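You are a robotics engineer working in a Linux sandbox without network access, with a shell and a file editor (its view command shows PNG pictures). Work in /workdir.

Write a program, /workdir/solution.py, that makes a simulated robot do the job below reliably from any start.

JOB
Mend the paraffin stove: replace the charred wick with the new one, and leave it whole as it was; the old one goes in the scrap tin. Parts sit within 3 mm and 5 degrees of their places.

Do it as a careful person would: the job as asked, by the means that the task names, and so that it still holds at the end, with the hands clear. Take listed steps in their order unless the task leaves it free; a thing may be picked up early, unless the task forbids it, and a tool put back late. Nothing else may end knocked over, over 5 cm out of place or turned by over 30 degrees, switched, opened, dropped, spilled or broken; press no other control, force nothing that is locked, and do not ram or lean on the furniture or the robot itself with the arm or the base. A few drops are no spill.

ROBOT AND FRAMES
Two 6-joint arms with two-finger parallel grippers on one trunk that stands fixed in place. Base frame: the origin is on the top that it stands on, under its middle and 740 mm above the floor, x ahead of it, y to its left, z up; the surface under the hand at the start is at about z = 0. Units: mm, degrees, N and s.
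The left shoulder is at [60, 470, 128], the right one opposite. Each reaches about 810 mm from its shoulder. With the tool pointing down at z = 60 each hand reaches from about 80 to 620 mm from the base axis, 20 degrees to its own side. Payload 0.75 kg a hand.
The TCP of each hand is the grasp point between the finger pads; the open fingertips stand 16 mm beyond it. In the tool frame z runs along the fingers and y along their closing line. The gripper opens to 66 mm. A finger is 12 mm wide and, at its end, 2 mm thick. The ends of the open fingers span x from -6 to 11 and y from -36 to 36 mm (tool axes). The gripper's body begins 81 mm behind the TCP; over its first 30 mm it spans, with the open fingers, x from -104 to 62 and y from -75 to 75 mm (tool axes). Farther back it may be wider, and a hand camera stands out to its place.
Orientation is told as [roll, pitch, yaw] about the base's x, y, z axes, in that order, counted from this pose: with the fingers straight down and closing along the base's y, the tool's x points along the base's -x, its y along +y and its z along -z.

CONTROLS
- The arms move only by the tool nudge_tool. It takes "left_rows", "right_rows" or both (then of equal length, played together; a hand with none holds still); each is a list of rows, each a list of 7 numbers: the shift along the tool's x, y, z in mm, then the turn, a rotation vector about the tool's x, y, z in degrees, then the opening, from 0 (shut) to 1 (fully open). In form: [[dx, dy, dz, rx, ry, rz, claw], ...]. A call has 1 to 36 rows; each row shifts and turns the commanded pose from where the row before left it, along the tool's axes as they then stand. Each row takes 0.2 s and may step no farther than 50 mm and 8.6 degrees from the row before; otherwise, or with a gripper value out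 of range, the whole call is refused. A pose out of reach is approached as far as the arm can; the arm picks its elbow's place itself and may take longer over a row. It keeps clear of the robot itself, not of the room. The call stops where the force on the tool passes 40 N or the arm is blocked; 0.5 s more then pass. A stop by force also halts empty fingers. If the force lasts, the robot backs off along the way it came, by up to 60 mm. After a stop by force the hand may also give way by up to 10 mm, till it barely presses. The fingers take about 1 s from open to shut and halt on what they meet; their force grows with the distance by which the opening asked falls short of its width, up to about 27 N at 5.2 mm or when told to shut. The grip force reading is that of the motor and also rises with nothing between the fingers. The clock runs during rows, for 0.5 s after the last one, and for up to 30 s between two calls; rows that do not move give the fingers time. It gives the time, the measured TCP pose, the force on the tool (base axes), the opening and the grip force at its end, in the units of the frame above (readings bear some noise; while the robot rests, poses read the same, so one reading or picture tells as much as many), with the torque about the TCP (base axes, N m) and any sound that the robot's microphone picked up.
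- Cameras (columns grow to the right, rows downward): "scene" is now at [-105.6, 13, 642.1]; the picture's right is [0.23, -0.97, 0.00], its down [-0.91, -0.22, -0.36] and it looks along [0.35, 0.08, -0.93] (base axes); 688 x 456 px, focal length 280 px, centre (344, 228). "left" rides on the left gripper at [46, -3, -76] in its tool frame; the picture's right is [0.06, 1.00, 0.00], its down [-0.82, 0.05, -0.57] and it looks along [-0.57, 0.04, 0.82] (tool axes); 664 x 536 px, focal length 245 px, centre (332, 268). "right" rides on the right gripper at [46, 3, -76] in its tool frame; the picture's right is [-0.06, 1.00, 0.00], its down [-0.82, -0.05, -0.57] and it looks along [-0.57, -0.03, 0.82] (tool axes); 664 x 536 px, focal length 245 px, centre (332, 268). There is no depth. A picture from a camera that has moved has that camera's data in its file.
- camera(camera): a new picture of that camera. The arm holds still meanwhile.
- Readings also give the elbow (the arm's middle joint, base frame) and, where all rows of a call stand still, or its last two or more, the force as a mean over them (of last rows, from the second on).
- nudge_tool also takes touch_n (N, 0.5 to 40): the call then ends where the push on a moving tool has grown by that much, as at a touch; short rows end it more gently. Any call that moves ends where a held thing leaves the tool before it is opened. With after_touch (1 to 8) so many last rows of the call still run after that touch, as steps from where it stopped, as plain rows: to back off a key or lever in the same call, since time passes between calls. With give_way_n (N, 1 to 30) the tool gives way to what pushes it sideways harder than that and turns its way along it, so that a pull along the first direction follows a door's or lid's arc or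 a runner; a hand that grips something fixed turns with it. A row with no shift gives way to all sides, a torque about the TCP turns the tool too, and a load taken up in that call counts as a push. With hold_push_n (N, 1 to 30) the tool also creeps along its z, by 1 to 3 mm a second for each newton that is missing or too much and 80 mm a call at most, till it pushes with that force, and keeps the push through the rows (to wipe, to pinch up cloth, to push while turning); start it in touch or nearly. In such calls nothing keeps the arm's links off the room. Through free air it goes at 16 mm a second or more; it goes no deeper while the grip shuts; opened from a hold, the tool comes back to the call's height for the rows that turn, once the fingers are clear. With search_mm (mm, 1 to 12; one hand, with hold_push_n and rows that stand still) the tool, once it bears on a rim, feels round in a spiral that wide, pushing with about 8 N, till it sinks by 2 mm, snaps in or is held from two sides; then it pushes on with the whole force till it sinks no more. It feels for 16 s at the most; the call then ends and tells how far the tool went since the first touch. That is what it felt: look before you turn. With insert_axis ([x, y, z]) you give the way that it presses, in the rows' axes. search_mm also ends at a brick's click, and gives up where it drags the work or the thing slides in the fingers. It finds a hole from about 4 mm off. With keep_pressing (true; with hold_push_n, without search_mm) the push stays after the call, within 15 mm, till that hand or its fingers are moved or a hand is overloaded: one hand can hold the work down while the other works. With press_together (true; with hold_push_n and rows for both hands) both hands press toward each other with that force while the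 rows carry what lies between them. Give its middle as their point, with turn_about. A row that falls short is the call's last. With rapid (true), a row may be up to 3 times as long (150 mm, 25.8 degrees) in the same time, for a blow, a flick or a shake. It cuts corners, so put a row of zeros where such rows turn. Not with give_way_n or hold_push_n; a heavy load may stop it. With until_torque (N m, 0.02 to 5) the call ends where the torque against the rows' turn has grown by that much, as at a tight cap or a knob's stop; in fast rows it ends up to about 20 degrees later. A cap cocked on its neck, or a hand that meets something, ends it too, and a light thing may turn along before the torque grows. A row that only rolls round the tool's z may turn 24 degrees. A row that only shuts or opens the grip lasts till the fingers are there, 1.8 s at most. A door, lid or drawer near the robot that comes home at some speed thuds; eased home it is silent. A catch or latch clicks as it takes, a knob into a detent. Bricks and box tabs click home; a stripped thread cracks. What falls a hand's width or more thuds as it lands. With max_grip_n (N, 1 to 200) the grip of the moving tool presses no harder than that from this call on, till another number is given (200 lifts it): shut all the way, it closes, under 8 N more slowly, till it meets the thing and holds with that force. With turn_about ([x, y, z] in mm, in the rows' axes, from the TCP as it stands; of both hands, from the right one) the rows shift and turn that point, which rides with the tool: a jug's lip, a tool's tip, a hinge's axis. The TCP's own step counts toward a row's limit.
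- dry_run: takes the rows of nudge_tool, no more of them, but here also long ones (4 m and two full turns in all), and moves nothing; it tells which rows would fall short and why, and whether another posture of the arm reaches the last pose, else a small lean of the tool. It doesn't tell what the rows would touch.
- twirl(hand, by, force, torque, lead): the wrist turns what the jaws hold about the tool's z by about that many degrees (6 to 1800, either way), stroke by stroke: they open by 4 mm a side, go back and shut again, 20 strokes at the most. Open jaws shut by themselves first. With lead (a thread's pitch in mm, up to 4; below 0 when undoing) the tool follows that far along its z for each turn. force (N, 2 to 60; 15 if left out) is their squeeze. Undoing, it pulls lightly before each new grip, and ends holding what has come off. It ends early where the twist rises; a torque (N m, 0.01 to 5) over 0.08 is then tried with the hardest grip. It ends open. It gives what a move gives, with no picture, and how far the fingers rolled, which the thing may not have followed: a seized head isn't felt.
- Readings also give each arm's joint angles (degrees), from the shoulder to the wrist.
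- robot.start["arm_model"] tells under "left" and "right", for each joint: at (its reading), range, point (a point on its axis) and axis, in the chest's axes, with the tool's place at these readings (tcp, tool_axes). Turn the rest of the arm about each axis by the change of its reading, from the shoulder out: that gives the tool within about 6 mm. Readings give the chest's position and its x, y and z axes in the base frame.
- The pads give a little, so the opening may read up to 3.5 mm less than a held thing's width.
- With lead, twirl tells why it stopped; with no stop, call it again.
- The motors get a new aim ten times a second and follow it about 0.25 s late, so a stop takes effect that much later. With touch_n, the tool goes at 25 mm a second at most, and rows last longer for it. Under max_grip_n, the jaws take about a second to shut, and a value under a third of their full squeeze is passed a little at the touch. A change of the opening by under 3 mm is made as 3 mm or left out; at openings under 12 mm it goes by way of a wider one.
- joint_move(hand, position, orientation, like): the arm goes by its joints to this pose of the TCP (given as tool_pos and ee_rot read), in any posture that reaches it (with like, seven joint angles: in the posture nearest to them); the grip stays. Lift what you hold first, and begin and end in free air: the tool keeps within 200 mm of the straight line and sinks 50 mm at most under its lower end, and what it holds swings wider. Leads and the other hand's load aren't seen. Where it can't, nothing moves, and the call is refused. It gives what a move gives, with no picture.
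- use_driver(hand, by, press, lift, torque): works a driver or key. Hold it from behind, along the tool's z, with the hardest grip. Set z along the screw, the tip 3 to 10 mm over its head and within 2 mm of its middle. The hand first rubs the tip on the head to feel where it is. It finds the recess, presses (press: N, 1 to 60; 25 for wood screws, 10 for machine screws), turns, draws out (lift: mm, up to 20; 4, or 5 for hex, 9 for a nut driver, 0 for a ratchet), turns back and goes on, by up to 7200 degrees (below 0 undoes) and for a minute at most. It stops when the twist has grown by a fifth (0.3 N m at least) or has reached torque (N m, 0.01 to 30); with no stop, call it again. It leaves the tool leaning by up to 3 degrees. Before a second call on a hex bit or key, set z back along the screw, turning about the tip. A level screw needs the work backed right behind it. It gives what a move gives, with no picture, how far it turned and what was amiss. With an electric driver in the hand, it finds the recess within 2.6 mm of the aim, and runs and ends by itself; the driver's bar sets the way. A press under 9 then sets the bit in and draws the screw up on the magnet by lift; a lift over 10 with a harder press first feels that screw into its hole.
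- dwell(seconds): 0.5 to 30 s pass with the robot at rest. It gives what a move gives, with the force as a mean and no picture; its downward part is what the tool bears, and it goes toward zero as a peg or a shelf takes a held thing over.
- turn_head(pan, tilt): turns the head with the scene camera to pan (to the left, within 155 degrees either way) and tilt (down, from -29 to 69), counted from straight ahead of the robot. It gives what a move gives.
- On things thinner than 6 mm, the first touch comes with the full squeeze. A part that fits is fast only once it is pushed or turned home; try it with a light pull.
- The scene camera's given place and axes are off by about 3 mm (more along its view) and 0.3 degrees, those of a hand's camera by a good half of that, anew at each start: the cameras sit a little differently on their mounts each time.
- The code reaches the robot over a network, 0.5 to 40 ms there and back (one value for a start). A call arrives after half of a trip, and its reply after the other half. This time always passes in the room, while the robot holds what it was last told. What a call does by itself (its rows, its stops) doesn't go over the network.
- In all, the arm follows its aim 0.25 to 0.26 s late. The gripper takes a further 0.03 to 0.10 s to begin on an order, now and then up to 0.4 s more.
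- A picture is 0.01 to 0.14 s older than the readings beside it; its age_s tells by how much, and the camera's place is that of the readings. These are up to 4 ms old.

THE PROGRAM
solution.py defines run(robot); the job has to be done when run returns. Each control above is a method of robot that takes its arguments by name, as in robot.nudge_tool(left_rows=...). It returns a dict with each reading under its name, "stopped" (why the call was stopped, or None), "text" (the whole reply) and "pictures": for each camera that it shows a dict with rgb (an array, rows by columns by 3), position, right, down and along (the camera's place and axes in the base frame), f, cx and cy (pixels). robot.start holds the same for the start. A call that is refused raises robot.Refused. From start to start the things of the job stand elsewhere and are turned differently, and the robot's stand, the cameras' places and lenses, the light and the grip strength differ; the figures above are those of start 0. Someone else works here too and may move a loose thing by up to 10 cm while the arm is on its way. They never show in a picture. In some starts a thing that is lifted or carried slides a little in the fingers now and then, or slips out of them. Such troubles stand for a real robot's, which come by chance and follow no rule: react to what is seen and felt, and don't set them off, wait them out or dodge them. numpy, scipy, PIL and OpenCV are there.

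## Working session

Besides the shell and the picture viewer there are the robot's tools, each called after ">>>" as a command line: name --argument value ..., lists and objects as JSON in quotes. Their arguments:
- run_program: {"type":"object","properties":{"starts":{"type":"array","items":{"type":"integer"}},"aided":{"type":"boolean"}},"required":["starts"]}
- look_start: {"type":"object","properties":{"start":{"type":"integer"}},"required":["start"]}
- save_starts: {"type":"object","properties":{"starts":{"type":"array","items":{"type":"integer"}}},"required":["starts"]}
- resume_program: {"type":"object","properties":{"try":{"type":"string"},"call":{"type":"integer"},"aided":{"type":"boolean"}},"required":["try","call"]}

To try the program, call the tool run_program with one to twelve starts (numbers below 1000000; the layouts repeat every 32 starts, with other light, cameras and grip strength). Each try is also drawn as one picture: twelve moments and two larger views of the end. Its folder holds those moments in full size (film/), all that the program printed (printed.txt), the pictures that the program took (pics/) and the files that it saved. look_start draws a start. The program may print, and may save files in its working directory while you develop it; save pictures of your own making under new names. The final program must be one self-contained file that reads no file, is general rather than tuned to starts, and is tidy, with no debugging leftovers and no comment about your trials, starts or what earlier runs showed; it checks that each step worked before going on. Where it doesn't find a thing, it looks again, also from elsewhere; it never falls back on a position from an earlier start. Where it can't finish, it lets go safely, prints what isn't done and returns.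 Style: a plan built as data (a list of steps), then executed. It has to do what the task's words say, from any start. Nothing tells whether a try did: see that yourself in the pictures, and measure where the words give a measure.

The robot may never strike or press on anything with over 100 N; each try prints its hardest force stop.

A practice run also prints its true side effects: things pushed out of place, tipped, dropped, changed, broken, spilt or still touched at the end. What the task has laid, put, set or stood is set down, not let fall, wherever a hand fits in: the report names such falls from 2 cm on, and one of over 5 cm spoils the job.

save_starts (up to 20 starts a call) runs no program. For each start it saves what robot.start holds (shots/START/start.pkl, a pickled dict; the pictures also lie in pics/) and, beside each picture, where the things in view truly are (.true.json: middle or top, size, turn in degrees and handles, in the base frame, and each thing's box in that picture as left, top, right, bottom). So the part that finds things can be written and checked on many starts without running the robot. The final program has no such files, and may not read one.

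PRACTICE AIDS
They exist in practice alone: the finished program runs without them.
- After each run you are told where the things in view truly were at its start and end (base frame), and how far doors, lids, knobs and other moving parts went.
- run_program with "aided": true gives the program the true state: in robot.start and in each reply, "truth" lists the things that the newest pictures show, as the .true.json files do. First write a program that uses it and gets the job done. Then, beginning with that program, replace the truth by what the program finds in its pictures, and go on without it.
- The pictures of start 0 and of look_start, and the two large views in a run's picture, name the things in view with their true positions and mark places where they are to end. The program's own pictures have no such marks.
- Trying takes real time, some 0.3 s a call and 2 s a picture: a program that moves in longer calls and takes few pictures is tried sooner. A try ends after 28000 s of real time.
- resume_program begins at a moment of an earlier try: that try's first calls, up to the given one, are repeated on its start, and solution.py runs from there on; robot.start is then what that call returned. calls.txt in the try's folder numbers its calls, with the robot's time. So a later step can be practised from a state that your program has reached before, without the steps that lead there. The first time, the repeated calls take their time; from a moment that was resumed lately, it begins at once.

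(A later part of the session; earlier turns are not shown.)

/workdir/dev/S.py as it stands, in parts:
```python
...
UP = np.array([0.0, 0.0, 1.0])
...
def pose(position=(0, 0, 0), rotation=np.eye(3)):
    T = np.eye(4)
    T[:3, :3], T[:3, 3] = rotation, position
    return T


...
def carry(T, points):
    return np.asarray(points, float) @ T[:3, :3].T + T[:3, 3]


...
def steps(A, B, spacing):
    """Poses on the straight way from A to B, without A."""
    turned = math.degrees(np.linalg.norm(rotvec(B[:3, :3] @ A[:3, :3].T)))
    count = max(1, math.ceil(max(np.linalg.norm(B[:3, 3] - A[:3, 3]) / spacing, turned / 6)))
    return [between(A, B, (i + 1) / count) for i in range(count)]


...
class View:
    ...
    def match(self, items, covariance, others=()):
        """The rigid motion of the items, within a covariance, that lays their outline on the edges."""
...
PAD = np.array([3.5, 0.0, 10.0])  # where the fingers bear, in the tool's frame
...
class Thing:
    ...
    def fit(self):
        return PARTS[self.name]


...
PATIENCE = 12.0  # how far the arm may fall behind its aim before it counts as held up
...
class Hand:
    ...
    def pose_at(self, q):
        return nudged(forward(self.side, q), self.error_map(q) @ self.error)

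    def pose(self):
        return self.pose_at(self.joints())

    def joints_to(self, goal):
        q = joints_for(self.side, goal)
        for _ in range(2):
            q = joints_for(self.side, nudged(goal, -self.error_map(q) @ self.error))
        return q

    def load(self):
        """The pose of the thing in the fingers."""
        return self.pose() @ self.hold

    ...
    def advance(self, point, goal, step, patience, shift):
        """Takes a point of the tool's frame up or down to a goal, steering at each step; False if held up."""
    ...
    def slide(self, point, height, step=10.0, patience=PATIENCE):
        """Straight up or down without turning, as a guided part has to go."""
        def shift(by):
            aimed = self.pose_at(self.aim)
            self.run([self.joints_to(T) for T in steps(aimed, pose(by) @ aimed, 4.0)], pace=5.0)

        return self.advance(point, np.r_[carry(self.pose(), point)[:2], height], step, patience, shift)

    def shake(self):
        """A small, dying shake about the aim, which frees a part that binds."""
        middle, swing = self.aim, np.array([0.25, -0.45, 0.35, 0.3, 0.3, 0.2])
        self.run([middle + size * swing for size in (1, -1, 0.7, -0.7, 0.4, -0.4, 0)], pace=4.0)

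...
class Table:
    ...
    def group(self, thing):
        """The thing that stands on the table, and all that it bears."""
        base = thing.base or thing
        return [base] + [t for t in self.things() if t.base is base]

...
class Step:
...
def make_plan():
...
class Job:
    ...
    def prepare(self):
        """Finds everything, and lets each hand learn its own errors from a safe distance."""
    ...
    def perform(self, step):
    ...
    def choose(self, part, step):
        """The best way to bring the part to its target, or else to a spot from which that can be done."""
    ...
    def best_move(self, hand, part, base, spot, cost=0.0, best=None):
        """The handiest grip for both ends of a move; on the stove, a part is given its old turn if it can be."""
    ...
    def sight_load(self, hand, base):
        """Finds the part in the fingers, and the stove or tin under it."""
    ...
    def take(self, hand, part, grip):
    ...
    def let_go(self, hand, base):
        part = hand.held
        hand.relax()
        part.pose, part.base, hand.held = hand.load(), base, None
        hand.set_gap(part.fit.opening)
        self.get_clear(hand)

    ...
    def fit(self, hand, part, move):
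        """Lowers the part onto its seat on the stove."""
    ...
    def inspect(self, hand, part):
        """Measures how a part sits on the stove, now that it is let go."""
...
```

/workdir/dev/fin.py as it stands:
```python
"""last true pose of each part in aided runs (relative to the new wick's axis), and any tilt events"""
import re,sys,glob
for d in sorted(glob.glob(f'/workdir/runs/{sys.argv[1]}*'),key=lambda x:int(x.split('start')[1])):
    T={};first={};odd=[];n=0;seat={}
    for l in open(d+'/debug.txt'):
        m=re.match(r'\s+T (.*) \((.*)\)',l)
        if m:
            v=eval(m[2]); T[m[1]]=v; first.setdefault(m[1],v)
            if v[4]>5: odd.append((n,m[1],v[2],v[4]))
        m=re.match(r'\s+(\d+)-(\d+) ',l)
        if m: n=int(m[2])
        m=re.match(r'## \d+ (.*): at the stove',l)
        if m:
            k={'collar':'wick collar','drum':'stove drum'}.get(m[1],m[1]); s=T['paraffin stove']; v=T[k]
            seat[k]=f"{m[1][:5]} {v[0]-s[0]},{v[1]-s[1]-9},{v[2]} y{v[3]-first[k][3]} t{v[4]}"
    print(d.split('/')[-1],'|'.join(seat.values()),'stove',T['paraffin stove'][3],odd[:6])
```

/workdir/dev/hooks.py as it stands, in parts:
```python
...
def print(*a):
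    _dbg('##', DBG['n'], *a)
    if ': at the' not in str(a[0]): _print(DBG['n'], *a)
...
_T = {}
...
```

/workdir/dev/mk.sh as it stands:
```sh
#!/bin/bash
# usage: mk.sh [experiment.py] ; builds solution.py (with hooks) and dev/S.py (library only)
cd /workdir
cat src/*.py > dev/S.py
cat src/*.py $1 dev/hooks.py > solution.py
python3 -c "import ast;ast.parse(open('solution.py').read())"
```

>>> run_program --starts '[19,20,21,22,23,24,25,26,27,28,29,31]' --aided true

```text
start 19: the program ran to its end; ended at 937 s after 689 calls; force stops 0; side effects: none; picture: runs/025_start19/film.png
truly, at the start (base frame, mm): new wick middle [187.0, 262.0, 26.0], turned 176.0 degrees; flame spreader middle [170.0, 100.0, 204.0], turned -90.0 degrees; stove drum middle [170.0, 100.0, 158.0], turned -90.0 degrees; pan support middle [170.0, 100.0, 249.0], turned -90.0 degrees; stove scrap top [50.0, -246.0, 4.0], turned -123.0 degrees; leaflet middle [455.0, 497.0, 133.0], turned -90.0 degrees; paraffin stove middle [170.0, 91.0, 58.0], turned -90.0 degrees
truly, at the end (base frame, mm): flame spreader middle [171.0, 97.0, 204.0], turned -90.0 degrees; stove drum middle [172.0, 97.0, 158.0], turned -90.0 degrees; pan support middle [172.0, 97.0, 249.0], turned -91.0 degrees; charred wick middle [52.0, -243.0, 30.0], turned -32.0 degrees; stove scrap top [50.0, -244.0, 4.0], turned -123.0 degrees; leaflet middle [455.0, 497.0, 133.0], turned -90.0 degrees; scrap tin middle [50.0, -244.0, 15.0], turned -123.0 degrees

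start 20: the program ran to its end; ended at 794 s after 594 calls; force stops 0; side effects: none; picture: runs/025_start20/film.png
truly, at the start (base frame, mm): new wick middle [177.0, 205.0, 26.0], turned 154.0 degrees; flame spreader middle [170.0, 0.0, 204.0], turned -90.0 degrees; stove drum middle [170.0, 0.0, 158.0], turned -90.0 degrees; pan support middle [170.0, 0.0, 249.0], turned -90.0 degrees; stove scrap top [112.0, -239.0, 4.0], turned -75.0 degrees; leaflet middle [402.0, 396.0, 133.0], turned -97.0 degrees; scrap tin middle [112.0, -239.0, 15.0], turned -75.0 degrees
truly, at the end (base frame, mm): flame spreader middle [169.0, 0.0, 204.0], turned -90.0 degrees; stove drum middle [171.0, 1.0, 158.0], turned -90.0 degrees; pan support middle [170.0, 1.0, 249.0], turned -90.0 degrees; charred wick middle [110.0, -239.0, 30.0], turned -90.0 degrees; stove scrap top [112.0, -239.0, 4.0], turned -75.0 degrees; leaflet middle [402.0, 396.0, 133.0], turned -97.0 degrees; scrap tin middle [112.0, -239.0, 15.0], turned -75.0 degrees

start 21: the program ran to its end; ended at 955 s after 730 calls; force stops 0; side effects: none; picture: runs/025_start21/film.png
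truly, at the start (base frame, mm): new wick middle [31.0, 258.0, 26.0], turned -79.0 degrees; flame spreader middle [170.0, 100.0, 204.0], turned -90.0 degrees; stove drum middle [170.0, 100.0, 158.0], turned -90.0 degrees; pan support middle [170.0, 100.0, 249.0], turned -90.0 degrees; stove scrap top [157.0, -179.0, 4.0], turned -75.0 degrees; leaflet middle [426.0, 513.0, 133.0], turned -92.0 degrees; paraffin stove middle [170.0, 91.0, 58.0], turned -90.0 degrees
truly, at the end (base frame, mm): flame spreader middle [170.0, 100.0, 204.0], turned -90.0 degrees; stove drum middle [170.0, 101.0, 158.0], turned -90.0 degrees; pan support middle [170.0, 101.0, 249.0], turned -90.0 degrees; charred wick middle [156.0, -178.0, 30.0], turned -120.0 degrees; leaflet middle [426.0, 513.0, 133.0], turned -92.0 degrees; scrap tin middle [157.0, -179.0, 15.0], turned -75.0 degrees
585    !! call 585 stopped: stopped in row 7 (left hand): the held thing left the tool; the commanded pose is now the measured one
585 drum: the left hand was stopped: stopped in row 7 (left hand): the held thing left the tool; the commanded pose is now the measured one
587 the drum has slipped out

start 22: the program ran to its end; ended at 917 s after 718 calls; force stops 0; side effects: none; picture: runs/025_start22/film.png
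truly, at the start (base frame, mm): new wick middle [115.0, 296.0, 26.0], turned -136.0 degrees; flame spreader middle [170.0, 100.0, 204.0], turned -90.0 degrees; stove drum middle [170.0, 100.0, 158.0], turned -90.0 degrees; pan support middle [170.0, 100.0, 249.0], turned -90.0 degrees; stove scrap top [170.0, -220.0, 4.0], turned -116.0 degrees; leaflet middle [476.0, 344.0, 133.0], turned -101.0 degrees; scrap tin middle [170.0, -220.0, 15.0], turned -116.0 degrees; paraffin stove middle [170.0, 91.0, 58.0], turned -90.0 degrees
truly, at the end (base frame, mm): flame spreader middle [170.0, 99.0, 204.0], turned -90.0 degrees; stove drum middle [171.0, 100.0, 158.0], turned -90.0 degrees; pan support middle [170.0, 100.0, 249.0], turned -89.0 degrees; charred wick middle [170.0, -214.0, 30.0], turned -73.0 degrees; leaflet middle [476.0, 344.0, 133.0], turned -101.0 degrees; scrap tin middle [171.0, -218.0, 15.0], turned -116.0 degrees

start 23: the program ran to its end; ended at 941 s after 688 calls; force stops 0; side effects: none; picture: runs/025_start23/film.png
truly, at the start (base frame, mm): new wick middle [88.0, 301.0, 26.0], turned 138.0 degrees; flame spreader middle [170.0, 100.0, 204.0], turned -90.0 degrees; stove drum middle [170.0, 100.0, 158.0], turned -90.0 degrees; pan support middle [170.0, 100.0, 249.0], turned -90.0 degrees; stove scrap top [141.0, -276.0, 4.0], turned -89.0 degrees; leaflet middle [457.0, 312.0, 133.0], turned -82.0 degrees; scrap tin middle [141.0, -276.0, 15.0], turned -89.0 degrees; paraffin stove middle [170.0, 91.0, 58.0], turned -90.0 degrees
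truly, at the end (base frame, mm): flame spreader middle [172.0, 98.0, 204.0], turned -90.0 degrees; stove drum middle [171.0, 99.0, 158.0], turned -92.0 degrees; pan support middle [170.0, 98.0, 249.0], turned -91.0 degrees; charred wick middle [142.0, -275.0, 30.0], turned -44.0 degrees; stove scrap top [141.0, -275.0, 4.0], turned -89.0 degrees; leaflet middle [457.0, 312.0, 133.0], turned -82.0 degrees; scrap tin middle [141.0, -275.0, 15.0], turned -89.0 degrees
351 collar: it isn't in its place

start 24: the program ran to its end; ended at 847 s after 622 calls; force stops 0; side effects: none; picture: runs/025_start24/film.png
truly, at the start (base frame, mm): new wick middle [92.0, 251.0, 26.0], turned -85.0 degrees; flame spreader middle [170.0, 100.0, 204.0], turned -90.0 degrees; stove drum middle [170.0, 100.0, 158.0], turned -90.0 degrees; pan support middle [170.0, 100.0, 249.0], turned -90.0 degrees; stove scrap top [101.0, -241.0, 4.0], turned -84.0 degrees; leaflet middle [473.0, 448.0, 133.0], turned -103.0 degrees; scrap tin middle [101.0, -241.0, 15.0], turned -84.0 degrees
truly, at the end (base frame, mm): flame spreader middle [170.0, 101.0, 204.0], turned -90.0 degrees; stove drum middle [171.0, 101.0, 158.0], turned -91.0 degrees; pan support middle [170.0, 100.0, 249.0], turned -91.0 degrees; charred wick middle [98.0, -238.0, 30.0], turned -84.0 degrees; stove scrap top [101.0, -240.0, 4.0], turned -84.0 degrees; leaflet middle [473.0, 448.0, 133.0], turned -103.0 degrees; scrap tin middle [101.0, -240.0, 15.0], turned -84.0 degrees

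start 25: the program ran to its end; ended at 1265 s after 950 calls; force stops 0; side effects: none; picture: runs/025_start25/film.png
truly, at the start (base frame, mm): new wick middle [95.0, 240.0, 26.0], turned -51.0 degrees; flame spreader middle [170.0, 0.0, 204.0], turned -90.0 degrees; stove drum middle [170.0, 0.0, 158.0], turned -90.0 degrees; pan support middle [170.0, 0.0, 249.0], turned -90.0 degrees; stove scrap top [87.0, -268.0, 4.0], turned -96.0 degrees; leaflet middle [387.0, 354.0, 133.0], turned -84.0 degrees; scrap tin middle [87.0, -268.0, 15.0], turned -96.0 degrees
truly, at the end (base frame, mm): flame spreader middle [171.0, -6.0, 204.0], turned -94.0 degrees; stove drum middle [170.0, -6.0, 158.0], turned -85.0 degrees; pan support middle [169.0, -6.0, 249.0], turned -89.0 degrees; charred wick middle [87.0, -263.0, 30.0], turned -66.0 degrees; leaflet middle [387.0, 354.0, 133.0], turned -84.0 degrees; scrap tin middle [87.0, -267.0, 15.0], turned -96.0 degrees
227 the charred wick comes along with the collar
251 the charred wick comes along with the collar
275 the charred wick comes along with the collar
299 the charred wick comes along with the collar
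323 the charred wick comes along with the collar
367 charred wick: it isn't in its place
385 the charred wick may have come off inside the collar
405 the charred wick comes along with the collar
429 the charred wick comes along with the collar
453 the charred wick comes along with the collar
476 the charred wick comes along with the collar
501 the charred wick comes along with the collar

start 26: the program ran to its end; ended at 857 s after 658 calls; force stops 0; side effects: none; picture: runs/025_start26/film.png
truly, at the start (base frame, mm): new wick middle [5.0, 171.0, 26.0], turned -158.0 degrees; flame spreader middle [170.0, 0.0, 204.0], turned -90.0 degrees; stove drum middle [170.0, 0.0, 158.0], turned -90.0 degrees; pan support middle [170.0, 0.0, 249.0], turned -90.0 degrees; stove scrap top [147.0, -235.0, 4.0], turned -102.0 degrees; leaflet middle [420.0, 301.0, 133.0], turned -99.0 degrees; scrap tin middle [147.0, -235.0, 15.0], turned -102.0 degrees
truly, at the end (base frame, mm): flame spreader middle [171.0, -3.0, 204.0], turned -90.0 degrees; stove drum middle [171.0, -3.0, 158.0], turned -87.0 degrees; pan support middle [169.0, -3.0, 249.0], turned -89.0 degrees; charred wick middle [149.0, -236.0, 30.0], turned -117.0 degrees; stove scrap top [148.0, -235.0, 4.0], turned -102.0 degrees; leaflet middle [420.0, 301.0, 133.0], turned -99.0 degrees; scrap tin middle [148.0, -235.0, 15.0], turned -102.0 degrees
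202 the outer flame tube has been moved
202 inner flame tube: its spot has to be chosen anew

start 27: the program ran to its end; ended at 1127 s after 842 calls; force stops 0; side effects: none; picture: runs/025_start27/film.png
truly, at the start (base frame, mm): new wick middle [17.0, 204.0, 26.0], turned -109.0 degrees; flame spreader middle [170.0, 100.0, 204.0], turned -90.0 degrees; stove drum middle [170.0, 100.0, 158.0], turned -90.0 degrees; pan support middle [170.0, 100.0, 249.0], turned -90.0 degrees; stove scrap top [145.0, -133.0, 4.0], turned -83.0 degrees; leaflet middle [439.0, 409.0, 133.0], turned -94.0 degrees; paraffin stove middle [170.0, 91.0, 58.0], turned -90.0 degrees
truly, at the end (base frame, mm): flame spreader middle [170.0, 99.0, 204.0], turned -90.0 degrees; stove drum middle [171.0, 99.0, 158.0], turned -91.0 degrees; pan support middle [171.0, 99.0, 249.0], turned -90.0 degrees; charred wick middle [146.0, -129.0, 30.0], turned -112.0 degrees; stove scrap top [145.0, -132.0, 4.0], turned -83.0 degrees; leaflet middle [439.0, 409.0, 133.0], turned -94.0 degrees
234 the charred wick comes along with the collar
252 the charred wick comes along with the collar
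275 the charred wick comes along with the collar

start 28: the program ran to its end; ended at 901 s after 665 calls; force stops 0; side effects: none; picture: runs/025_start28/film.png
truly, at the start (base frame, mm): new wick middle [136.0, 258.0, 26.0], turned 86.0 degrees; flame spreader middle [170.0, 100.0, 204.0], turned -90.0 degrees; stove drum middle [170.0, 100.0, 158.0], turned -90.0 degrees; pan support middle [170.0, 100.0, 249.0], turned -90.0 degrees; stove scrap top [36.0, -216.0, 4.0], turned -75.0 degrees; leaflet middle [471.0, 417.0, 133.0], turned -81.0 degrees; paraffin stove middle [170.0, 91.0, 58.0], turned -90.0 degrees
truly, at the end (base frame, mm): flame spreader middle [170.0, 100.0, 204.0], turned -90.0 degrees; stove drum middle [171.0, 101.0, 158.0], turned -89.0 degrees; pan support middle [170.0, 100.0, 249.0], turned 180.0 degrees; charred wick middle [33.0, -215.0, 30.0], turned -90.0 degrees; stove scrap top [36.0, -216.0, 4.0], turned -75.0 degrees; leaflet middle [471.0, 417.0, 133.0], turned -81.0 degrees
235    !! call 235 stopped: stopped in row 17 (right hand): the held thing left the tool; the commanded pose is now the measured one
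235    !! call 235 heard: thud
235 collar: the right hand was stopped: stopped in row 17 (right hand): the held thing left the tool; the commanded pose is now the measured one
237 the collar has slipped out
615 pan support: it isn't in its place

start 29: the program ran to its end; ended at 819 s after 620 calls; force stops 0; side effects: none; picture: runs/025_start29/film.png
truly, at the start (base frame, mm): new wick middle [67.0, 229.0, 26.0], turned 128.0 degrees; flame spreader middle [170.0, 50.0, 204.0], turned -90.0 degrees; stove drum middle [170.0, 50.0, 158.0], turned -90.0 degrees; pan support middle [170.0, 50.0, 249.0], turned -90.0 degrees; stove scrap top [59.0, -203.0, 4.0], turned -92.0 degrees; leaflet middle [377.0, 395.0, 133.0], turned -97.0 degrees
truly, at the end (base frame, mm): flame spreader middle [171.0, 50.0, 204.0], turned -90.0 degrees; stove drum middle [169.0, 49.0, 158.0], turned -92.0 degrees; pan support middle [170.0, 50.0, 249.0], turned -91.0 degrees; charred wick middle [58.0, -204.0, 30.0], turned -49.0 degrees; stove scrap top [58.0, -202.0, 4.0], turned -92.0 degrees; leaflet middle [377.0, 395.0, 133.0], turned -97.0 degrees; scrap tin middle [58.0, -202.0, 15.0], turned -92.0 degrees

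start 31: the program ran to its end; ended at 832 s after 612 calls; force stops 0; side effects: none; picture: runs/025_start31/film.png
truly, at the start (base frame, mm): new wick middle [105.0, 263.0, 26.0], turned -99.0 degrees; flame spreader middle [170.0, 50.0, 204.0], turned -90.0 degrees; stove drum middle [170.0, 50.0, 158.0], turned -90.0 degrees; pan support middle [170.0, 50.0, 249.0], turned -90.0 degrees; stove scrap top [135.0, -208.0, 4.0], turned -108.0 degrees; leaflet middle [397.0, 326.0, 133.0], turned -91.0 degrees; paraffin stove middle [170.0, 41.0, 58.0], turned -90.0 degrees; scrap tin middle [135.0, -208.0, 15.0], turned -108.0 degrees
truly, at the end (base frame, mm): flame spreader middle [170.0, 49.0, 204.0], turned -89.0 degrees; stove drum middle [170.0, 47.0, 158.0], turned -91.0 degrees; pan support middle [170.0, 48.0, 249.0], turned -90.0 degrees; charred wick middle [136.0, -205.0, 30.0], turned -63.0 degrees; stove scrap top [135.0, -207.0, 4.0], turned -108.0 degrees; leaflet middle [397.0, 326.0, 133.0], turned -91.0 degrees; scrap tin middle [135.0, -207.0, 15.0], turned -108.0 degrees
```

```bash
cd /workdir && python3 dev/fin.py 025; awk '/== .* collar->table/{f=1} /== .* charred wick/{f=0} f' runs/025_start28/debug.txt | grep -v "'scene'" | cut -c1-200 | head -40; echo; awk '/== .* drum->stove/{f=1} /== .* pan support/{f=0} f' runs/025_start21/debug.txt | grep -v "'scene'" | cut -c1-200 | head -34; echo;  awk '/== .* collar->table/{f=1} /== .* new wick/{f=0} f' runs/025_start25/debug.txt | grep -v "'scene'" | grep -E "==|T |##| CHA"| cut -c1-200
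```

```text
025_start19 new w 0,0,98 y-344 t0|colla 0,-1,100 y-1 t0|inner 0,0,156 y-1 t0|outer 0,1,145 y-1 t0|flame 0,0,204 y0 t0|drum 1,0,158 y0 t0|pan s 1,0,249 y-1 t0 stove -90 []
025_start20 new w 0,0,98 y15 t0|colla 0,0,100 y-1 t0|inner -1,0,156 y0 t0|outer -1,1,145 y0 t0|flame -1,0,204 y0 t0|drum 1,1,158 y0 t0|pan s 0,1,249 y0 t0 stove -90 []
025_start21 new w 0,0,98 y-42 t0|colla 0,1,100 y1 t0|inner 0,-1,156 y0 t0|outer -1,0,145 y0 t0|flame 0,0,204 y0 t0|drum 0,1,158 y0 t0|pan s 0,1,249 y0 t0 stove -90 []
025_start22 new w 0,0,98 y286 t0|colla 1,1,100 y0 t0|inner 0,-1,156 y0 t0|outer 0,1,145 y1 t0|flame 0,0,204 y0 t0|drum 1,1,158 y0 t0|pan s 0,1,249 y1 t0 stove -90 []
025_start23 new w 0,0,98 y-90 t0|colla 0,-1,100 y-59 t0|inner 0,-1,156 y-1 t0|outer 1,0,145 y-2 t0|flame 1,0,204 y0 t0|drum 0,1,158 y-1 t0|pan s -1,0,249 y-1 t0 stove -90 []
025_start24 new w -1,0,98 y0 t0|colla 1,1,100 y-2 t0|inner 0,1,156 y0 t0|outer -1,0,145 y-1 t0|flame 0,1,204 y0 t0|drum 1,1,158 y-1 t0|pan s 0,0,249 y-1 t0 stove -90 []
025_start25 new w 0,0,98 y32 t0|colla 1,-1,100 y0 t0|inner 2,0,156 y0 t0|outer 2,0,145 y1 t0|flame 2,0,204 y-4 t0|drum 1,0,158 y5 t0|pan s 0,0,249 y1 t0 stove -90 []
025_start26 new w 0,0,98 y1 t0|colla 1,1,100 y0 t0|inner 0,1,156 y0 t0|outer 1,1,145 y0 t0|flame 1,1,204 y0 t0|drum 1,1,158 y4 t0|pan s -1,1,249 y1 t0 stove -90 []
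025_start27 new w -1,0,98 y1 t0|colla -1,1,100 y0 t0|inner 0,1,156 y1 t0|outer 0,0,145 y0 t0|flame 0,0,204 y0 t0|drum 1,0,158 y-1 t0|pan s 1,0,249 y0 t0 stove -90 []
025_start28 new w 0,0,98 y2 t0|colla -1,1,100 y237 t0|inner 0,-1,156 y0 t0|outer -1,-1,145 y1 t0|flame 0,0,204 y0 t0|drum 1,1,158 y1 t0|pan s 0,0,249 y270 t0 stove -90 []
025_start29 new w 0,-1,98 y45 t0|colla 2,-1,100 y-1 t0|inner 1,0,156 y0 t0|outer -1,0,145 y-1 t0|flame 1,0,204 y0 t0|drum -1,-1,158 y-2 t0|pan s 0,0,249 y-1 t0 stove -90 []
025_start31 new w 1,0,98 y60 t0|colla 2,0,100 y-1 t0|inner -1,1,156 y0 t0|outer 0,2,145 y0 t0|flame 0,1,204 y1 t0|drum 0,-1,158 y-1 t0|pan s 0,0,249 y0 t0 stove -90 []
== 213 collar->table right cost 4.2 lean 30 az -4 29 from [172.  99.  72.] goal [ 430. -460.    0.] yaw -45
   213-214 r travel  pad [173.1  99.4 158.1] lag [ 0.9  0.7 -5.4] F [ -2. -15.  -4.] gap 65.9
        m76 (215, 'right') TAN+CHA+COL sc 0.62 seen 0.73 sur 5.7 rot 1.0 d [0.36 0.19 0.84]
        m77 (215, 'right') COL sc 0.82 seen 1.00 sur 2.7 rot 1.0 d [-0.37 -0.1  -1.56]
   215-217 r settle  pad [171.8  99.  144.5] lag [0. 0. 0.] F [ 2. 11. -2.] gap 65.9
        m78 (218, 'right') TAN+CHA+COL sc 0.60 seen 0.74 sur 1.1 rot 0.3 d [ 0.27 -0.07  0.5 ]
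        m79 (218, 'right') COL sc 0.82 seen 1.00 sur 2.9 rot 1.1 d [-0.3  -0.41 -1.5 ]
   218-221 r creep True pad [172.1  98.3 114.5] lag [-0.3 -2.2 -4.4] F [ -2. -11.  -2.] gap 65.9
        m80 (222, 'right') TAN+CHA+COL sc 0.52 seen 0.85 sur 2.0 rot 0.1 d [0.33 0.61 0.29]
   223-224 r set_gap  pad [172.5  98.6 112.1] lag [ 0.  -0.  -0.1] F [ -2. -12.   1.] gap 50.2
   224-232 r slide True pad [172.7  99.5 178.6] lag [-1.3  0.8 -0.4] F [-1.  1. -7.] gap 50.2 load [172.2  99.5 138.5] tilt [0.2 0.2] yaw 0
        T wick collar (170, 99, 167, -89, 0)
        m81 (233, 'right') COL sc 0.82 seen 0.84 sur 0.8 rot 1.1 d [-0.56 -0.73 -1.21]
   232-233 r sight_load  pad [172.6  99.3 178.6] lag [-1.3  0.8 -0.4] F [-1.  1. -7.] gap 50.2 load [172.2  97.9 138.4] tilt [0.3 1. ] yaw 0
        m82 (234, 'right') CHA sc 0.89 seen 0.26 sur 1.2 rot 0.8 d [-0.39 -0.48 -0.63]
## 235    !! call 235 stopped: stopped in row 17 (right hand): the held thing left the tool; the commanded pose is now the measured one
## 235    !! call 235 heard: thud
## 235 collar: the right hand was stopped: stopped in row 17 (right hand): the held thing left the tool; the commanded pose is now the measured one
   235-236 r relax  pad [ 326.3 -111.   217.8] lag [ 0.2 -0.8 -0.5] F [ 0. -1. -4.] gap 0.0 load [ 325.9 -111.5  177.6] tilt [0.3 0. ] yaw -16
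## 237 the collar has slipped out
   237-238 r set_gap  pad [ 326.3 -111.   217.8] lag [ 0.2 -0.8 -0.5] F [ 0. -0. -3.] gap 65.9
        T wick collar (249, -84, 28, -93, 0)
        T stove drum (187, -131, 86, -89, 0)
        m83 (239, 'right') COL sc 0.36 seen 0.24 sur 14.9 rot 0.4 d [-29.66  -4.24 -12.18]
   239-240 r set_gap  pad [ 326.3 -111.2  217.9] lag [ 0.2 -0.8 -0.5] F [ 1. -0. -3.] gap 65.9
   240-241 r travel  pad [ 250.4 -420.   337.2] lag [-0.6 -0.4 -2.2] F [ 0. -0. -4.] gap 65.9
## 243 collar: at the table

== 569 drum->stove left cost 0.4 lean 35 az 5 4 from [524. 192.   0.] goal [166.9 107.4  72. ] yaw 0
   569-570 l travel  pad [513.2 158.2 206. ] lag [ 1.1  1.  -1. ] F [-9.  6. -2.] gap 43.4
        m203 (571, 'left') DRU sc 0.86 seen 0.84 sur 0.1 rot 0.1 d [0.16 0.76 0.85]
        m204 (571, 'left') DRU sc 0.86 seen 0.84 sur 0.0 rot 0.0 d [-0.01  0.    0.01]
   571-573 l settle  pad [513.7 156.7 187.9] lag [0. 0. 0.] F [12. -9.  1.] gap 43.4
        m205 (574, 'left') DRU sc 0.82 seen 0.77 sur 0.2 rot 0.1 d [ 0.19 -0.26 -0.88]
        m206 (574, 'left') DRU sc 0.82 seen 0.77 sur 0.0 rot 0.0 d [ 0.01 -0.01 -0.03]
   574-577 l creep True pad [512.4 157.6 160.9] lag [-1.9  1.2 -4.5] F [-8.  6. -2.] gap 43.4
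        m207 (578, 'left') DRU sc 0.83 seen 0.65 sur 0.3 rot 0.0 d [-0.21  0.34  0.06]
   579-580 l set_gap  pad [512.2 156.  160.8] lag [-0.3 -0.8 -0.2] F [-6.  4.  1.] gap 23.7
   580-583 l slide True pad [510.6 155.3 180.2] lag [-1.7 -0.5 -4.8] F [ 4. -2. -7.] gap 23.7 load [521.2 192.4  19.6] tilt [ 0.5 -0.5] yaw 46
        T stove drum (527, 182, 106, -45, 1)
        m208 (584, 'left') DRU sc 0.83 seen 0.53 sur 0.3 rot 0.3 d [0.19 0.02 0.58]
   583-584 l sight_load  pad [510.6 155.3 180.3] lag [-1.7 -0.5 -4.8] F [ 4. -2. -7.] gap 23.7 load [521.8 192.3  19.5] tilt [ 0.5 -0.6] yaw 45
## 585    !! call 585 stopped: stopped in row 7 (left hand): the held thing left the tool; the commanded pose is now the measured one
## 585 drum: the left hand was stopped: stopped in row 7 (left hand): the held thing left the tool; the commanded pose is now the measured one
   585-586 l relax  pad [429.7 126.4 269.2] lag [ 1.1 -0.6 -2.5] F [-0. -1.  4.] gap 0.0 load [449.6 160.1 108.5] tilt [-0.5 -0.4] yaw 35
## 587 the drum has slipped out
   587-588 l set_gap  pad [430.2 126.7 268. ] lag [ 1.6 -0.3 -3.7] F [-2.  2.  2.] gap 43.3
        T stove drum (462, 113, 86, -57, 0)
        m209 (589, 'left') DRU sc 0.93 seen 0.88 sur 23.4 rot 0.1 d [-25.9    8.81  28.09]
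   589-590 l set_gap  pad [429.9 127.8 268.4] lag [ 1.6 -0.3 -3.7] F [-1.  1.  2.] gap 43.3
   590-591 l travel  pad [253.1 418.2 335.9] lag [ 2.2 -1.6 -3.5] F [ 2. -1. -2.] gap 43.3
== 592 drum->stove left cost 0.4 lean 35 az -2 -7 from [458. 123.  -0.] goal [166.9 107.4  72. ] yaw 0
   592-593 l travel  pad [486.3 147.7 202.4] lag [ 0.3  1.4 -4.5] F [-7.  7. -2.] gap 43.3
        m215 (594, 'left') DRU sc 0.90 seen 0.79 sur 0.3 rot 0.1 d [-0.01  0.45  1.3 ]
        m216 (594, 'left') DRU sc 0.90 seen 0.79 sur 0.0 rot 0.0 d [0.02 0.01 0.03]
   594-596 l settle  pad [487.4 145.  188.3] lag [0. 0. 0.] F [11. -7.  1.] gap 43.3
        m217 (597, 'left') DRU sc 0.88 seen 0.76 sur 0.5 rot 0.1 d [-0.27 -0.15 -1.41]
        m218 (597, 'left') DRU sc 0.88 seen 0.76 sur 0.0 rot 0.0 d [ 0.01 -0.01 -0.05]
   597-600 l creep True pad [486.9 144.9 161.8] lag [-0.  -1.1 -1.8] F [-1.  0.  3.] gap 43.3
        m219 (601, 'left') DRU sc 0.84 seen 0.65 sur 0.2 rot 0.1 d [-0.21 -0.17  0.08]
   605-606 l set_gap  pad [486.5 145.9 162.1] lag [ 0.8  0.1 -0. ] F [-3.  1.  1.] gap 22.8
   606-609 l slide True pad [487.2 145.7 182.6] lag [ 0.6  0.9 -3.8] F [ 1. -1. -8.] gap 22.8 load [457.1 122.9  20.7] tilt [ 0.5 -0.3] yaw 35

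== 205 collar->table right cost 3.9 lean 30 az -2 26 from [173.  -1.  72.] goal [ 430. -540.    0.] yaw -60
        T wick collar (169, -1, 167, -90, 1)
        T charred wick (169, 0, 129, -90, 0)
        m83 (227, 'right') CHA sc 0.31 seen 0.34 sur 4.8 rot 1.0 d [ 0.27 -1.72 -1.55]
## 227 the charred wick comes along with the collar
        T wick collar (169, -3, 165, -89, 0)
        T charred wick (170, -1, 162, -89, 0)
        T paraffin stove (170, -10, 58, -90, 0)
        T charred wick (170, -1, 163, -89, 0)
        m85 (251, 'right') CHA sc 0.49 seen 0.16 sur 7.3 rot 0.9 d [0.29 2.31 1.98]
## 251 the charred wick comes along with the collar
        T wick collar (169, -3, 166, -90, 0)
        T charred wick (170, -1, 163, -90, 0)
        T charred wick (170, -2, 163, -90, 0)
        m87 (275, 'right') CHA sc 0.40 seen 0.18 sur 7.2 rot 0.8 d [0.19 2.23 2.11]
## 275 the charred wick comes along with the collar
        T wick collar (168, -4, 166, -90, 0)
        T charred wick (169, -3, 163, -90, 0)
        m89 (299, 'right') CHA sc 0.42 seen 0.16 sur 4.8 rot 0.5 d [0.7  1.8  1.67]
## 299 the charred wick comes along with the collar
        T wick collar (168, -4, 165, -90, 1)
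        T charred wick (169, -3, 163, -90, 1)
        T paraffin stove (169, -11, 58, -90, 0)
        m91 (323, 'right') CHA sc 0.37 seen 0.24 sur 0.3 rot 0.2 d [ 0.53 -0.24 -0.28]
## 323 the charred wick comes along with the collar
        T wick collar (168, -5, 167, -91, 0)
        T charred wick (169, -3, 164, -91, 0)
        T paraffin stove (169, -13, 58, -90, 0)
        T wick collar (427, -526, 49, -149, 3)
        T charred wick (428, -526, 46, -149, 3)
        T wick collar (427, -526, 48, -149, 3)
        T charred wick (429, -526, 45, -149, 3)
        T wick collar (432, -535, 28, -149, 0)
        T charred wick (432, -535, 26, -150, 0)
## 364 collar: at the table
== 364 charred wick->scrap tin right cost 2.3 lean 30 az -2 -59 from [173.  -1.  72.] goal [  85.1 -265.1    4. ] yaw -51
        m105 (367, 'right') CHA sc 0.24 seen 0.91 sur 8.3 rot 1.4 d [ 1.54 -2.43 -0.85]
## 367 charred wick: it isn't in its place
        m120 (381, 'left') CHA sc 0.34 seen 1.00 sur 0.6 rot 0.0 d [-2.05  1.88  0.09]
        m121 (384, 'right') CHA sc 0.36 seen 0.88 sur 4.4 rot 0.0 d [ 4.66 -5.57 -0.85]
## 385 the charred wick may have come off inside the collar
== 385 collar->table right cost 4.7 lean 20 az 10 0 from [ 430. -539.    0.] goal [ 340. -310.    0.] yaw -30
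        m122 (387, 'right') CHA+COL sc 0.81 seen 1.00 sur 0.7 rot 0.2 d [ 0.23  0.89 -0.78]
        m124 (390, 'right') CHA+COL sc 0.82 seen 1.00 sur 0.1 rot 0.1 d [-0.16  0.24  0.18]
        m126 (394, 'right') CHA+COL sc 0.79 seen 1.00 sur 0.0 rot 0.0 d [-0.02  0.03  0.24]
        T wick collar (434, -534, 92, -149, 0)
        T charred wick (435, -534, 86, -149, 0)
        T wick collar (434, -534, 93, -149, 0)
        m128 (405, 'right') CHA sc 0.11 seen 0.22 sur 0.1 rot 0.0 d [ 0.11 -0.2  -0.15]
## 405 the charred wick comes along with the collar
        T wick collar (435, -536, 93, -150, 0)
        T charred wick (436, -535, 91, -150, 0)
        m130 (429, 'right') CHA sc 0.17 seen 0.28 sur 0.2 rot 0.2 d [ 0.01 -0.36 -0.3 ]
## 429 the charred wick comes along with the collar
        T wick collar (434, -538, 93, -149, 0)
        T charred wick (436, -537, 91, -149, 0)
        T charred wick (436, -537, 91, -150, 0)
        m132 (453, 'right') CHA sc 0.11 seen 0.23 sur 0.3 rot 0.3 d [0.47 0.14 0.14]
## 453 the charred wick comes along with the collar
        T wick collar (434, -542, 94, -150, 0)
        T charred wick (436, -541, 91, -149, 0)
        m134 (476, 'right') CHA sc 0.20 seen 0.27 sur 0.7 rot 0.4 d [-0.45  0.56  0.52]
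## 476 the charred wick comes along with the collar
        T wick collar (435, -544, 95, -150, 0)
        T charred wick (435, -543, 93, -149, 0)
        m136 (501, 'right') CHA sc 0.16 seen 0.26 sur 4.2 rot 1.2 d [-1.19  1.2   0.97]
## 501 the charred wick comes along with the collar
        T wick collar (432, -548, 94, -150, 1)
        T charred wick (433, -547, 91, -149, 1)
        T wick collar (344, -311, 58, -119, 1)
        T charred wick (433, -545, 26, -150, 0)
        T wick collar (339, -307, 28, -118, 0)
== 542 charred wick->scrap tin right cost 3.3 lean 15 az 10 1 from [ 430. -538.    0.] goal [  85.1 -265.1    4. ] yaw 24
        m150 (544, 'right') CHA sc 0.75 seen 1.00 sur 6.4 rot 0.3 d [-10.26   2.11   0.17]
        m151 (544, 'right') CHA sc 0.75 seen 1.00 sur 0.0 rot 0.1 d [ 0.01  0.06 -0.04]
        m152 (548, 'right') CHA sc 0.76 seen 1.00 sur 0.1 rot 0.1 d [ 0.21 -0.01 -0.05]
        m153 (548, 'right') CHA sc 0.76 seen 1.00 sur 0.0 rot 0.0 d [ 0.02 -0.02 -0.01]
        m154 (553, 'right') CHA sc 0.78 seen 1.00 sur 0.2 rot 0.1 d [-0.74  0.23  0.28]
        T charred wick (432, -543, 46, -150, 0)
        m155 (559, 'right') CHA sc 0.80 seen 0.76 sur 0.4 rot 0.2 d [ 0.91  0.2  -0.02]
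        T charred wick (89, -271, 84, -65, 1)
        m156 (561, 'right') CHA sc 0.78 seen 0.76 sur 0.0 rot 0.3 d [-0.06  0.14  0.24]
        T charred wick (87, -263, 30, -66, 0)
        T stove scrap (87, -267, 4, -96, 0)
        T scrap tin (87, -267, 15, -96, 0)
        m158 (576, 'right') CHA sc 0.72 seen 1.00 sur 1.9 rot 0.2 d [ 0.11  0.35 -1.34]
## 576 charred wick: at the scrap tin
```

```bash
cd /workdir && cat > dev/x4.py <<'EOF'

def run(robot):
    job=Job(robot); job.prepare(); plan=make_plan()
    for step in plan[:5]: job.perform(step)
    part=job.table.parts['collar']; wick=job.table.parts['charred wick']; res={}; V={}
    def lift(h):
        z0=carry(h.pose(),PAD)[2]; V['z0']=z0
        fwd=h.pose()[:3,2]*[1,1,0]; fwd/=np.linalg.norm(fwd)
        step,pace,bias=V['v']
        def shift(by):
            aimed=h.pose_at(h.aim); h.run([h.joints_to(T) for T in steps(aimed,pose(by)@aimed,min(4.,pace*.99))],pace=pace)
        foot=h.hold[:3,3]+h.hold[:3,:3]@[0,0,15]
        p0=carry(h.pose(),foot)
        h.advance(foot,p0+bias*fwd+65*UP,step,PATIENCE,shift)
        job.sight_load(h,job.table.stove)
        off=(h.load()[:3,3]-job.table.stove.place)
        res.setdefault(V['v'],[]).append((_T['charred wick'][2]-98,round(float(off@fwd),1)))
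    job.lift=lift
    for v in [(10,5,0),(3,1.5,0),(10,1,0),(10,5,1)]*8:
        V['v']=v
        try:
            move=job.choose(part,Step('collar','stove','right')); h=move.hand
            job.take(h,part,move.grip)
            if res[v][-1][0]>1:
                for k in range(5):
                    if h.slide(PAD,V['z0']+1,step=4): break
                    h.shake()
                job.let_go(h,job.table.stove); job.inspect(h,part)
            else:
                job.fit(h,part,job.best_move(h,part,job.table.stove,pose(72*UP)))
        except Trouble as t:
            print('trouble',t); break
    for v in res: print(v,res[v])
    print(_T['paraffin stove'])
EOF
bash dev/mk.sh dev/x4.py
```

```text
(no output)
```

>>> run_program --starts '[25,11]' --aided true

```text
start 25: the program ran to its end; ended at 2313 s after 2056 calls; force stops 0; side effects: none; picture: runs/026_start25/film.png
truly, at the start (base frame, mm): new wick middle [95.0, 240.0, 26.0], turned -51.0 degrees; flame spreader middle [170.0, 0.0, 204.0], turned -90.0 degrees; stove drum middle [170.0, 0.0, 158.0], turned -90.0 degrees; pan support middle [170.0, 0.0, 249.0], turned -90.0 degrees; stove scrap top [87.0, -268.0, 4.0], turned -96.0 degrees; leaflet middle [387.0, 354.0, 133.0], turned -84.0 degrees; scrap tin middle [87.0, -268.0, 15.0], turned -96.0 degrees
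truly, at the end (base frame, mm): new wick middle [95.0, 240.0, 26.0], turned -51.0 degrees; wick collar middle [171.0, 1.0, 100.0], turned -89.0 degrees; inner flame tube middle [19.0, -122.0, 40.0], turned -89.0 degrees; outer flame tube middle [503.0, -425.0, 43.0], turned -165.0 degrees; stove drum middle [15.0, 115.0, 86.0], turned -102.0 degrees; pan support middle [500.0, -224.0, 17.0], turned -105.0 degrees; charred wick middle [171.0, 2.0, 98.0], turned -89.0 degrees; stove scrap top [87.0, -268.0, 4.0], turned -96.0 degrees; paraffin stove middle [171.0, -7.0, 58.0], turned -90.0 degrees; leaflet middle [387.0, 354.0, 133.0], turned -84.0 degrees; scrap tin middle [87.0, -268.0, 15.0], turned -96.0 degrees
2056 (10, 5, 0) [(0, 0.4), (38, 0.8), (0, 0.3), (0, -0.6), (0, -0.6), (0, 0.4), (0, 0.7), (0, -0.8)]
2056 (3, 1.5, 0) [(0, 0.3), (0, -0.9), (0, -0.0), (35, 0.9), (0, 0.9), (0, 0.7), (0, -0.9), (0, 0.1)]
2056 (10, 1, 0) [(0, 1.2), (0, 1.7), (0, 0.6), (48, -2.0), (22, 2.6), (0, 1.5), (0, 0.1), (0, 0.7)]
2056 (10, 5, 1) [(44, 0.5), (64, 0.6), (0, 0.8), (17, 0.8), (0, 0.4), (63, 2.6), (36, 1.7), (27, 0.9)]
2056 (171, -7, 58, -90, 0)

start 11: the program ran to its end; ended at 2379 s after 2027 calls; force stops 0; side effects: none; picture: runs/026_start11/film.png
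truly, at the start (base frame, mm): new wick middle [117.0, 145.0, 26.0], turned 74.0 degrees; flame spreader middle [170.0, 0.0, 204.0], turned -90.0 degrees; stove drum middle [170.0, 0.0, 158.0], turned -90.0 degrees; pan support middle [170.0, 0.0, 249.0], turned -90.0 degrees; stove scrap top [102.0, -240.0, 4.0], turned -109.0 degrees; leaflet middle [468.0, 336.0, 133.0], turned -76.0 degrees; scrap tin middle [102.0, -240.0, 15.0], turned -109.0 degrees
truly, at the end (base frame, mm): new wick middle [117.0, 145.0, 26.0], turned 74.0 degrees; wick collar middle [175.0, 13.0, 100.0], turned -92.0 degrees; inner flame tube middle [-3.0, -130.0, 40.0], turned -45.0 degrees; outer flame tube middle [492.0, -396.0, 43.0], turned -165.0 degrees; flame spreader middle [291.0, -186.0, 17.0], turned -75.0 degrees; stove drum middle [298.0, 177.0, 86.0], turned -58.0 degrees; pan support middle [470.0, -224.0, 17.0], turned -90.0 degrees; charred wick middle [173.0, 13.0, 98.0], turned -90.0 degrees; stove scrap top [102.0, -240.0, 4.0], turned -109.0 degrees; paraffin stove middle [173.0, 4.0, 58.0], turned -90.0 degrees; scrap tin middle [102.0, -240.0, 15.0], turned -109.0 degrees; leaflet middle [468.0, 336.0, 133.0], turned -76.0 degrees
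2027    !! call 2027 stopped: stopped in row 11 (right hand): the held thing left the tool; the commanded pose is now the measured one
2027 trouble the right hand was stopped: stopped in row 11 (right hand): the held thing left the tool; the commanded pose is now the measured one
2027 (10, 5, 0) [(0, -0.8), (45, 1.3), (0, 2.0), (0, -0.8), (0, -0.2), (37, 1.1), (36, -0.9), (0, 1.4)]
2027 (3, 1.5, 0) [(60, 2.1), (0, -0.4), (0, 0.3), (0, -1.1), (0, 0.2), (0, 1.6), (0, -0.8), (0, 0.3)]
2027 (10, 1, 0) [(0, 1.1), (0, 0.3), (22, 0.6), (0, 0.2), (0, -1.2), (61, -1.4), (0, -0.1)]
2027 (10, 5, 1) [(0, 1.0), (0, 1.3), (25, 0.6), (0, -0.3), (0, 1.6), (33, 0.1), (22, 2.3)]
2027 (173, 4, 58, -90, 0)
```

```bash
cd /workdir && cat > dev/sc.py <<'EOF'
import re,sys,glob,collections,numpy as np
S=collections.defaultdict(list)
for p in sys.argv[1:]:
  for d in glob.glob(f'/workdir/runs/{p}*'):
    for l in open(d+'/debug.txt'):
        m=re.match(r"\s+m(\d+) \((\d+), '(\w+)'\) (\S+) sc (\S+) seen (\S+) sur (\S+)",l)
        if m:
            sc,seen,sur=map(float,m.group(5,6,7))
            S[('scene' if m[3]=='scene' else 'hand',m[4])].append((round(sc*min(1,.5+seen)-.003*sur,2),d.split('/')[-1][:3]+'_'+d.split('start')[1],int(m[1]),seen))
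for k in sorted(S):
    v=sorted(S[k]); a=np.array([x[0] for x in v])
    if k[0]=='scene': v=[x for x in v if x[3]>.6]; a=np.array([x[0] for x in v])
    print(k,len(v),'pct',np.percentile(a,[2,10,50]).round(2),[f'{x[0]}:{x[1]}m{x[2]}' for x in v[:5]])
EOF
python3 dev/sc.py 019 020 025 | cut -c1-220
```

```text
('hand', 'CHA') 193 pct [0.15 0.32 0.78] ['0.08:025_25m128', '0.08:025_25m132', '0.11:025_25m136', '0.13:025_25m130', '0.15:025_25m134']
('hand', 'CHA+COL') 9 pct [0.74 0.76 0.79] ['0.74:019_6m137', '0.77:019_6m139', '0.77:020_11m121', '0.78:020_11m119', '0.79:019_6m140']
('hand', 'COL') 503 pct [0.67 0.72 0.79] ['0.11:019_2m112', '0.12:025_23m123', '0.22:025_28m83', '0.62:025_26m156', '0.64:025_24m134']
('hand', 'DRU') 756 pct [0.68 0.73 0.83] ['0.63:025_19m226', '0.63:025_27m259', '0.64:025_27m265', '0.65:019_2m224', '0.66:025_19m229']
('hand', 'INN') 484 pct [0.75 0.79 0.84] ['0.36:025_24m65', '0.36:025_25m65', '0.72:025_23m75', '0.72:025_23m151', '0.72:025_23m152']
('hand', 'OUT') 585 pct [0.71 0.74 0.83] ['0.15:020_18m163', '0.24:020_17m50', '0.68:020_16m161', '0.68:025_23m173', '0.68:025_26m194']
('hand', 'SPR') 456 pct [0.77 0.79 0.85] ['0.15:019_6m242', '0.26:025_25m248', '0.75:020_15m44', '0.75:020_15m175', '0.75:025_26m206']
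('hand', 'SUP') 455 pct [0.77 0.79 0.84] ['0.12:025_28m225', '0.68:025_26m261', '0.72:025_27m274', '0.75:025_26m263', '0.75:025_26m265']
('hand', 'TAN') 158 pct [0.69 0.74 0.79] ['0.62:020_11m158', '0.64:025_26m135', '0.65:020_14m116', '0.69:019_2m109', '0.7:020_18m120']
('hand', 'TAN+CHA') 78 pct [0.62 0.66 0.73] ['0.59:025_25m104', '0.61:020_11m99', '0.62:019_6m125', '0.64:025_19m98', '0.64:025_20m98']
('hand', 'TAN+CHA+COL') 84 pct [0.52 0.59 0.74] ['0.51:025_27m80', '0.51:025_28m80', '0.53:020_11m80', '0.54:020_11m78', '0.57:020_12m91']
('hand', 'TAN+CHA+COL+INN') 84 pct [0.67 0.69 0.77] ['0.66:020_14m64', '0.66:020_16m64', '0.67:025_27m64', '0.67:025_28m64', '0.68:020_16m60']
('hand', 'TAN+CHA+COL+INN+OUT') 84 pct [0.62 0.73 0.78] ['0.6:020_11m49', '0.62:020_11m45', '0.62:020_11m47', '0.71:019_30m44', '0.72:019_30m42']
('hand', 'TAN+CHA+COL+INN+OUT+SPR') 84 pct [0.69 0.74 0.78] ['0.65:020_11m35', '0.68:020_11m31', '0.69:020_11m33', '0.72:020_12m46', '0.74:020_7m31']
('hand', 'TAN+CHA+COL+INN+OUT+SPR+DRU') 87 pct [0.73 0.77 0.84] ['0.71:025_24m22', '0.72:025_26m22', '0.74:019_6m17', '0.75:020_7m22', '0.75:025_20m22']
('hand', 'TAN+CHA+COL+INN+OUT+SPR+DRU+SUP') 196 pct [0.61 0.64 0.76] ['0.59:025_26m2', '0.59:025_26m4', '0.59:025_27m4', '0.59:025_31m2', '0.61:019_2m4']
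('hand', 'TAN+WIC') 168 pct [0.62 0.66 0.74] ['0.59:019_2m128', '0.61:025_25m184', '0.61:025_26m145', '0.61:025_26m149', '0.63:025_26m147']
('hand', 'TAN+WIC+COL') 180 pct [0.71 0.73 0.77] ['0.7:025_25m202', '0.7:025_26m167', '0.7:025_26m175', '0.7:025_27m165', '0.71:025_29m142']
('hand', 'TAN+WIC+COL+INN') 261 pct [0.47 0.54 0.67] ['0.44:020_7m189', '0.44:025_19m182', '0.45:025_19m180', '0.45:025_22m186', '0.46:020_7m191']
('hand', 'TAN+WIC+COL+INN+OUT') 168 pct [0.55 0.59 0.67] ['0.52:025_23m205', '0.53:025_25m258', '0.54:025_27m227', '0.55:025_26m218', '0.56:025_25m255']
('hand', 'TAN+WIC+COL+INN+OUT+SPR') 265 pct [0.43 0.51 0.73] ['0.39:025_27m266', '0.41:019_6m291', '0.41:025_24m215', '0.41:025_31m209', '0.43:020_15m213']
('hand', 'TAN+WIC+COL+INN+OUT+SPR+DRU') 154 pct [0.52 0.55 0.64] ['0.49:020_7m265', '0.51:025_31m226', '0.52:025_19m244', '0.52:025_24m228', '0.53:025_24m226']
('hand', 'TIN') 28 pct [0.46 0.48 0.5 ] ['0.46:020_10m101', '0.46:025_29m101', '0.48:020_14m101', '0.48:020_16m101', '0.48:020_7m114']
('hand', 'WIC') 323 pct [0.68 0.73 0.82] ['0.1:020_8m103', '0.66:025_24m106', '0.67:025_24m107', '0.67:025_26m134', '0.68:020_12m114']
('scene', 'CHA') 8 pct [0.29 0.31 0.38] ['0.29:020_11m112', '0.32:020_11m111', '0.34:020_11m113', '0.34:020_11m114', '0.41:025_25m116']
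('scene', 'COL') 7 pct [0.22 0.25 0.6 ] ['0.21:025_23m132', '0.28:025_28m93', '0.32:019_2m116', '0.6:019_6m131', '0.64:020_8m107']
('scene', 'DRU') 127 pct [0.66 0.68 0.73] ['0.65:020_18m168', '0.65:020_18m201', '0.66:020_18m57', '0.66:020_18m73', '0.66:020_18m93']
('scene', 'INN') 38 pct [0.55 0.58 0.67] ['0.55:019_5m81', '0.55:020_15m88', '0.56:019_6m109', '0.57:019_6m119', '0.58:019_6m132']
('scene', 'LEA') 185 pct [0.73 0.75 0.81] ['0.69:019_6m13', '0.69:020_16m26', '0.7:019_5m13', '0.73:020_13m68', '0.73:020_13m87']
('scene', 'OUT') 52 pct [0.46 0.58 0.66] ['0.17:020_18m170', '0.46:025_26m71', '0.55:019_6m101', '0.56:025_21m71', '0.58:019_6m110']
('scene', 'SPR') 92 pct [0.64 0.67 0.86] ['0.31:019_6m246', '0.64:019_6m52', '0.64:019_6m134', '0.64:019_6m150', '0.66:019_6m102']
('scene', 'SUP') 140 pct [0.67 0.69 0.75] ['0.23:025_28m229', '0.66:025_25m148', '0.67:019_6m239', '0.67:020_7m29', '0.67:025_29m74']
('scene', 'TAN') 7 pct [0.76 0.77 0.78] ['0.76:019_6m143', '0.77:019_6m127', '0.77:025_25m106', '0.78:020_8m104', '0.79:025_25m139']
('scene', 'TAN+CHA') 32 pct [0.66 0.66 0.75] ['0.66:019_6m77', '0.66:019_6m86', '0.66:019_6m96', '0.66:019_6m105', '0.66:019_6m115']
('scene', 'TAN+COL+CHA') 60 pct [0.69 0.73 0.76] ['0.65:019_6m48', '0.69:019_2m48', '0.7:019_30m48', '0.71:019_5m48', '0.72:020_7m80']
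('scene', 'TAN+COL+WIC') 1 pct [0.78 0.78 0.78] ['0.78:020_18m164']
('scene', 'TAN+DRU+OUT') 30 pct [0.66 0.7  0.76] ['0.65:020_12m24', '0.66:020_7m13', '0.7:025_26m13', '0.7:025_28m226', '0.71:025_28m13']
('scene', 'TAN+OUT+COL') 62 pct [0.7  0.71 0.75] ['0.66:019_6m23', '0.7:019_30m23', '0.7:020_7m25', '0.71:019_2m23', '0.71:020_7m38']
('scene', 'TAN+WIC') 2 pct [0.73 0.73 0.74] ['0.73:025_23m124', '0.74:019_2m113']
('scene', 'TIN') 173 pct [0.6  0.65 0.68] ['0.6:020_15m27', '0.6:020_15m40', '0.6:020_15m69', '0.6:020_15m86', '0.61:020_15m15']
('scene', 'TIN+CHA') 9 pct [0.54 0.54 0.62] ['0.54:019_6m236', '0.54:019_6m245', '0.57:020_18m166', '0.57:020_18m199', '0.62:020_8m106']
('scene', 'WIC') 181 pct [0.61 0.68 0.74] ['0.29:020_8m113', '0.6:020_7m16', '0.6:020_7m54', '0.61:020_7m41', '0.61:020_7m68']
```

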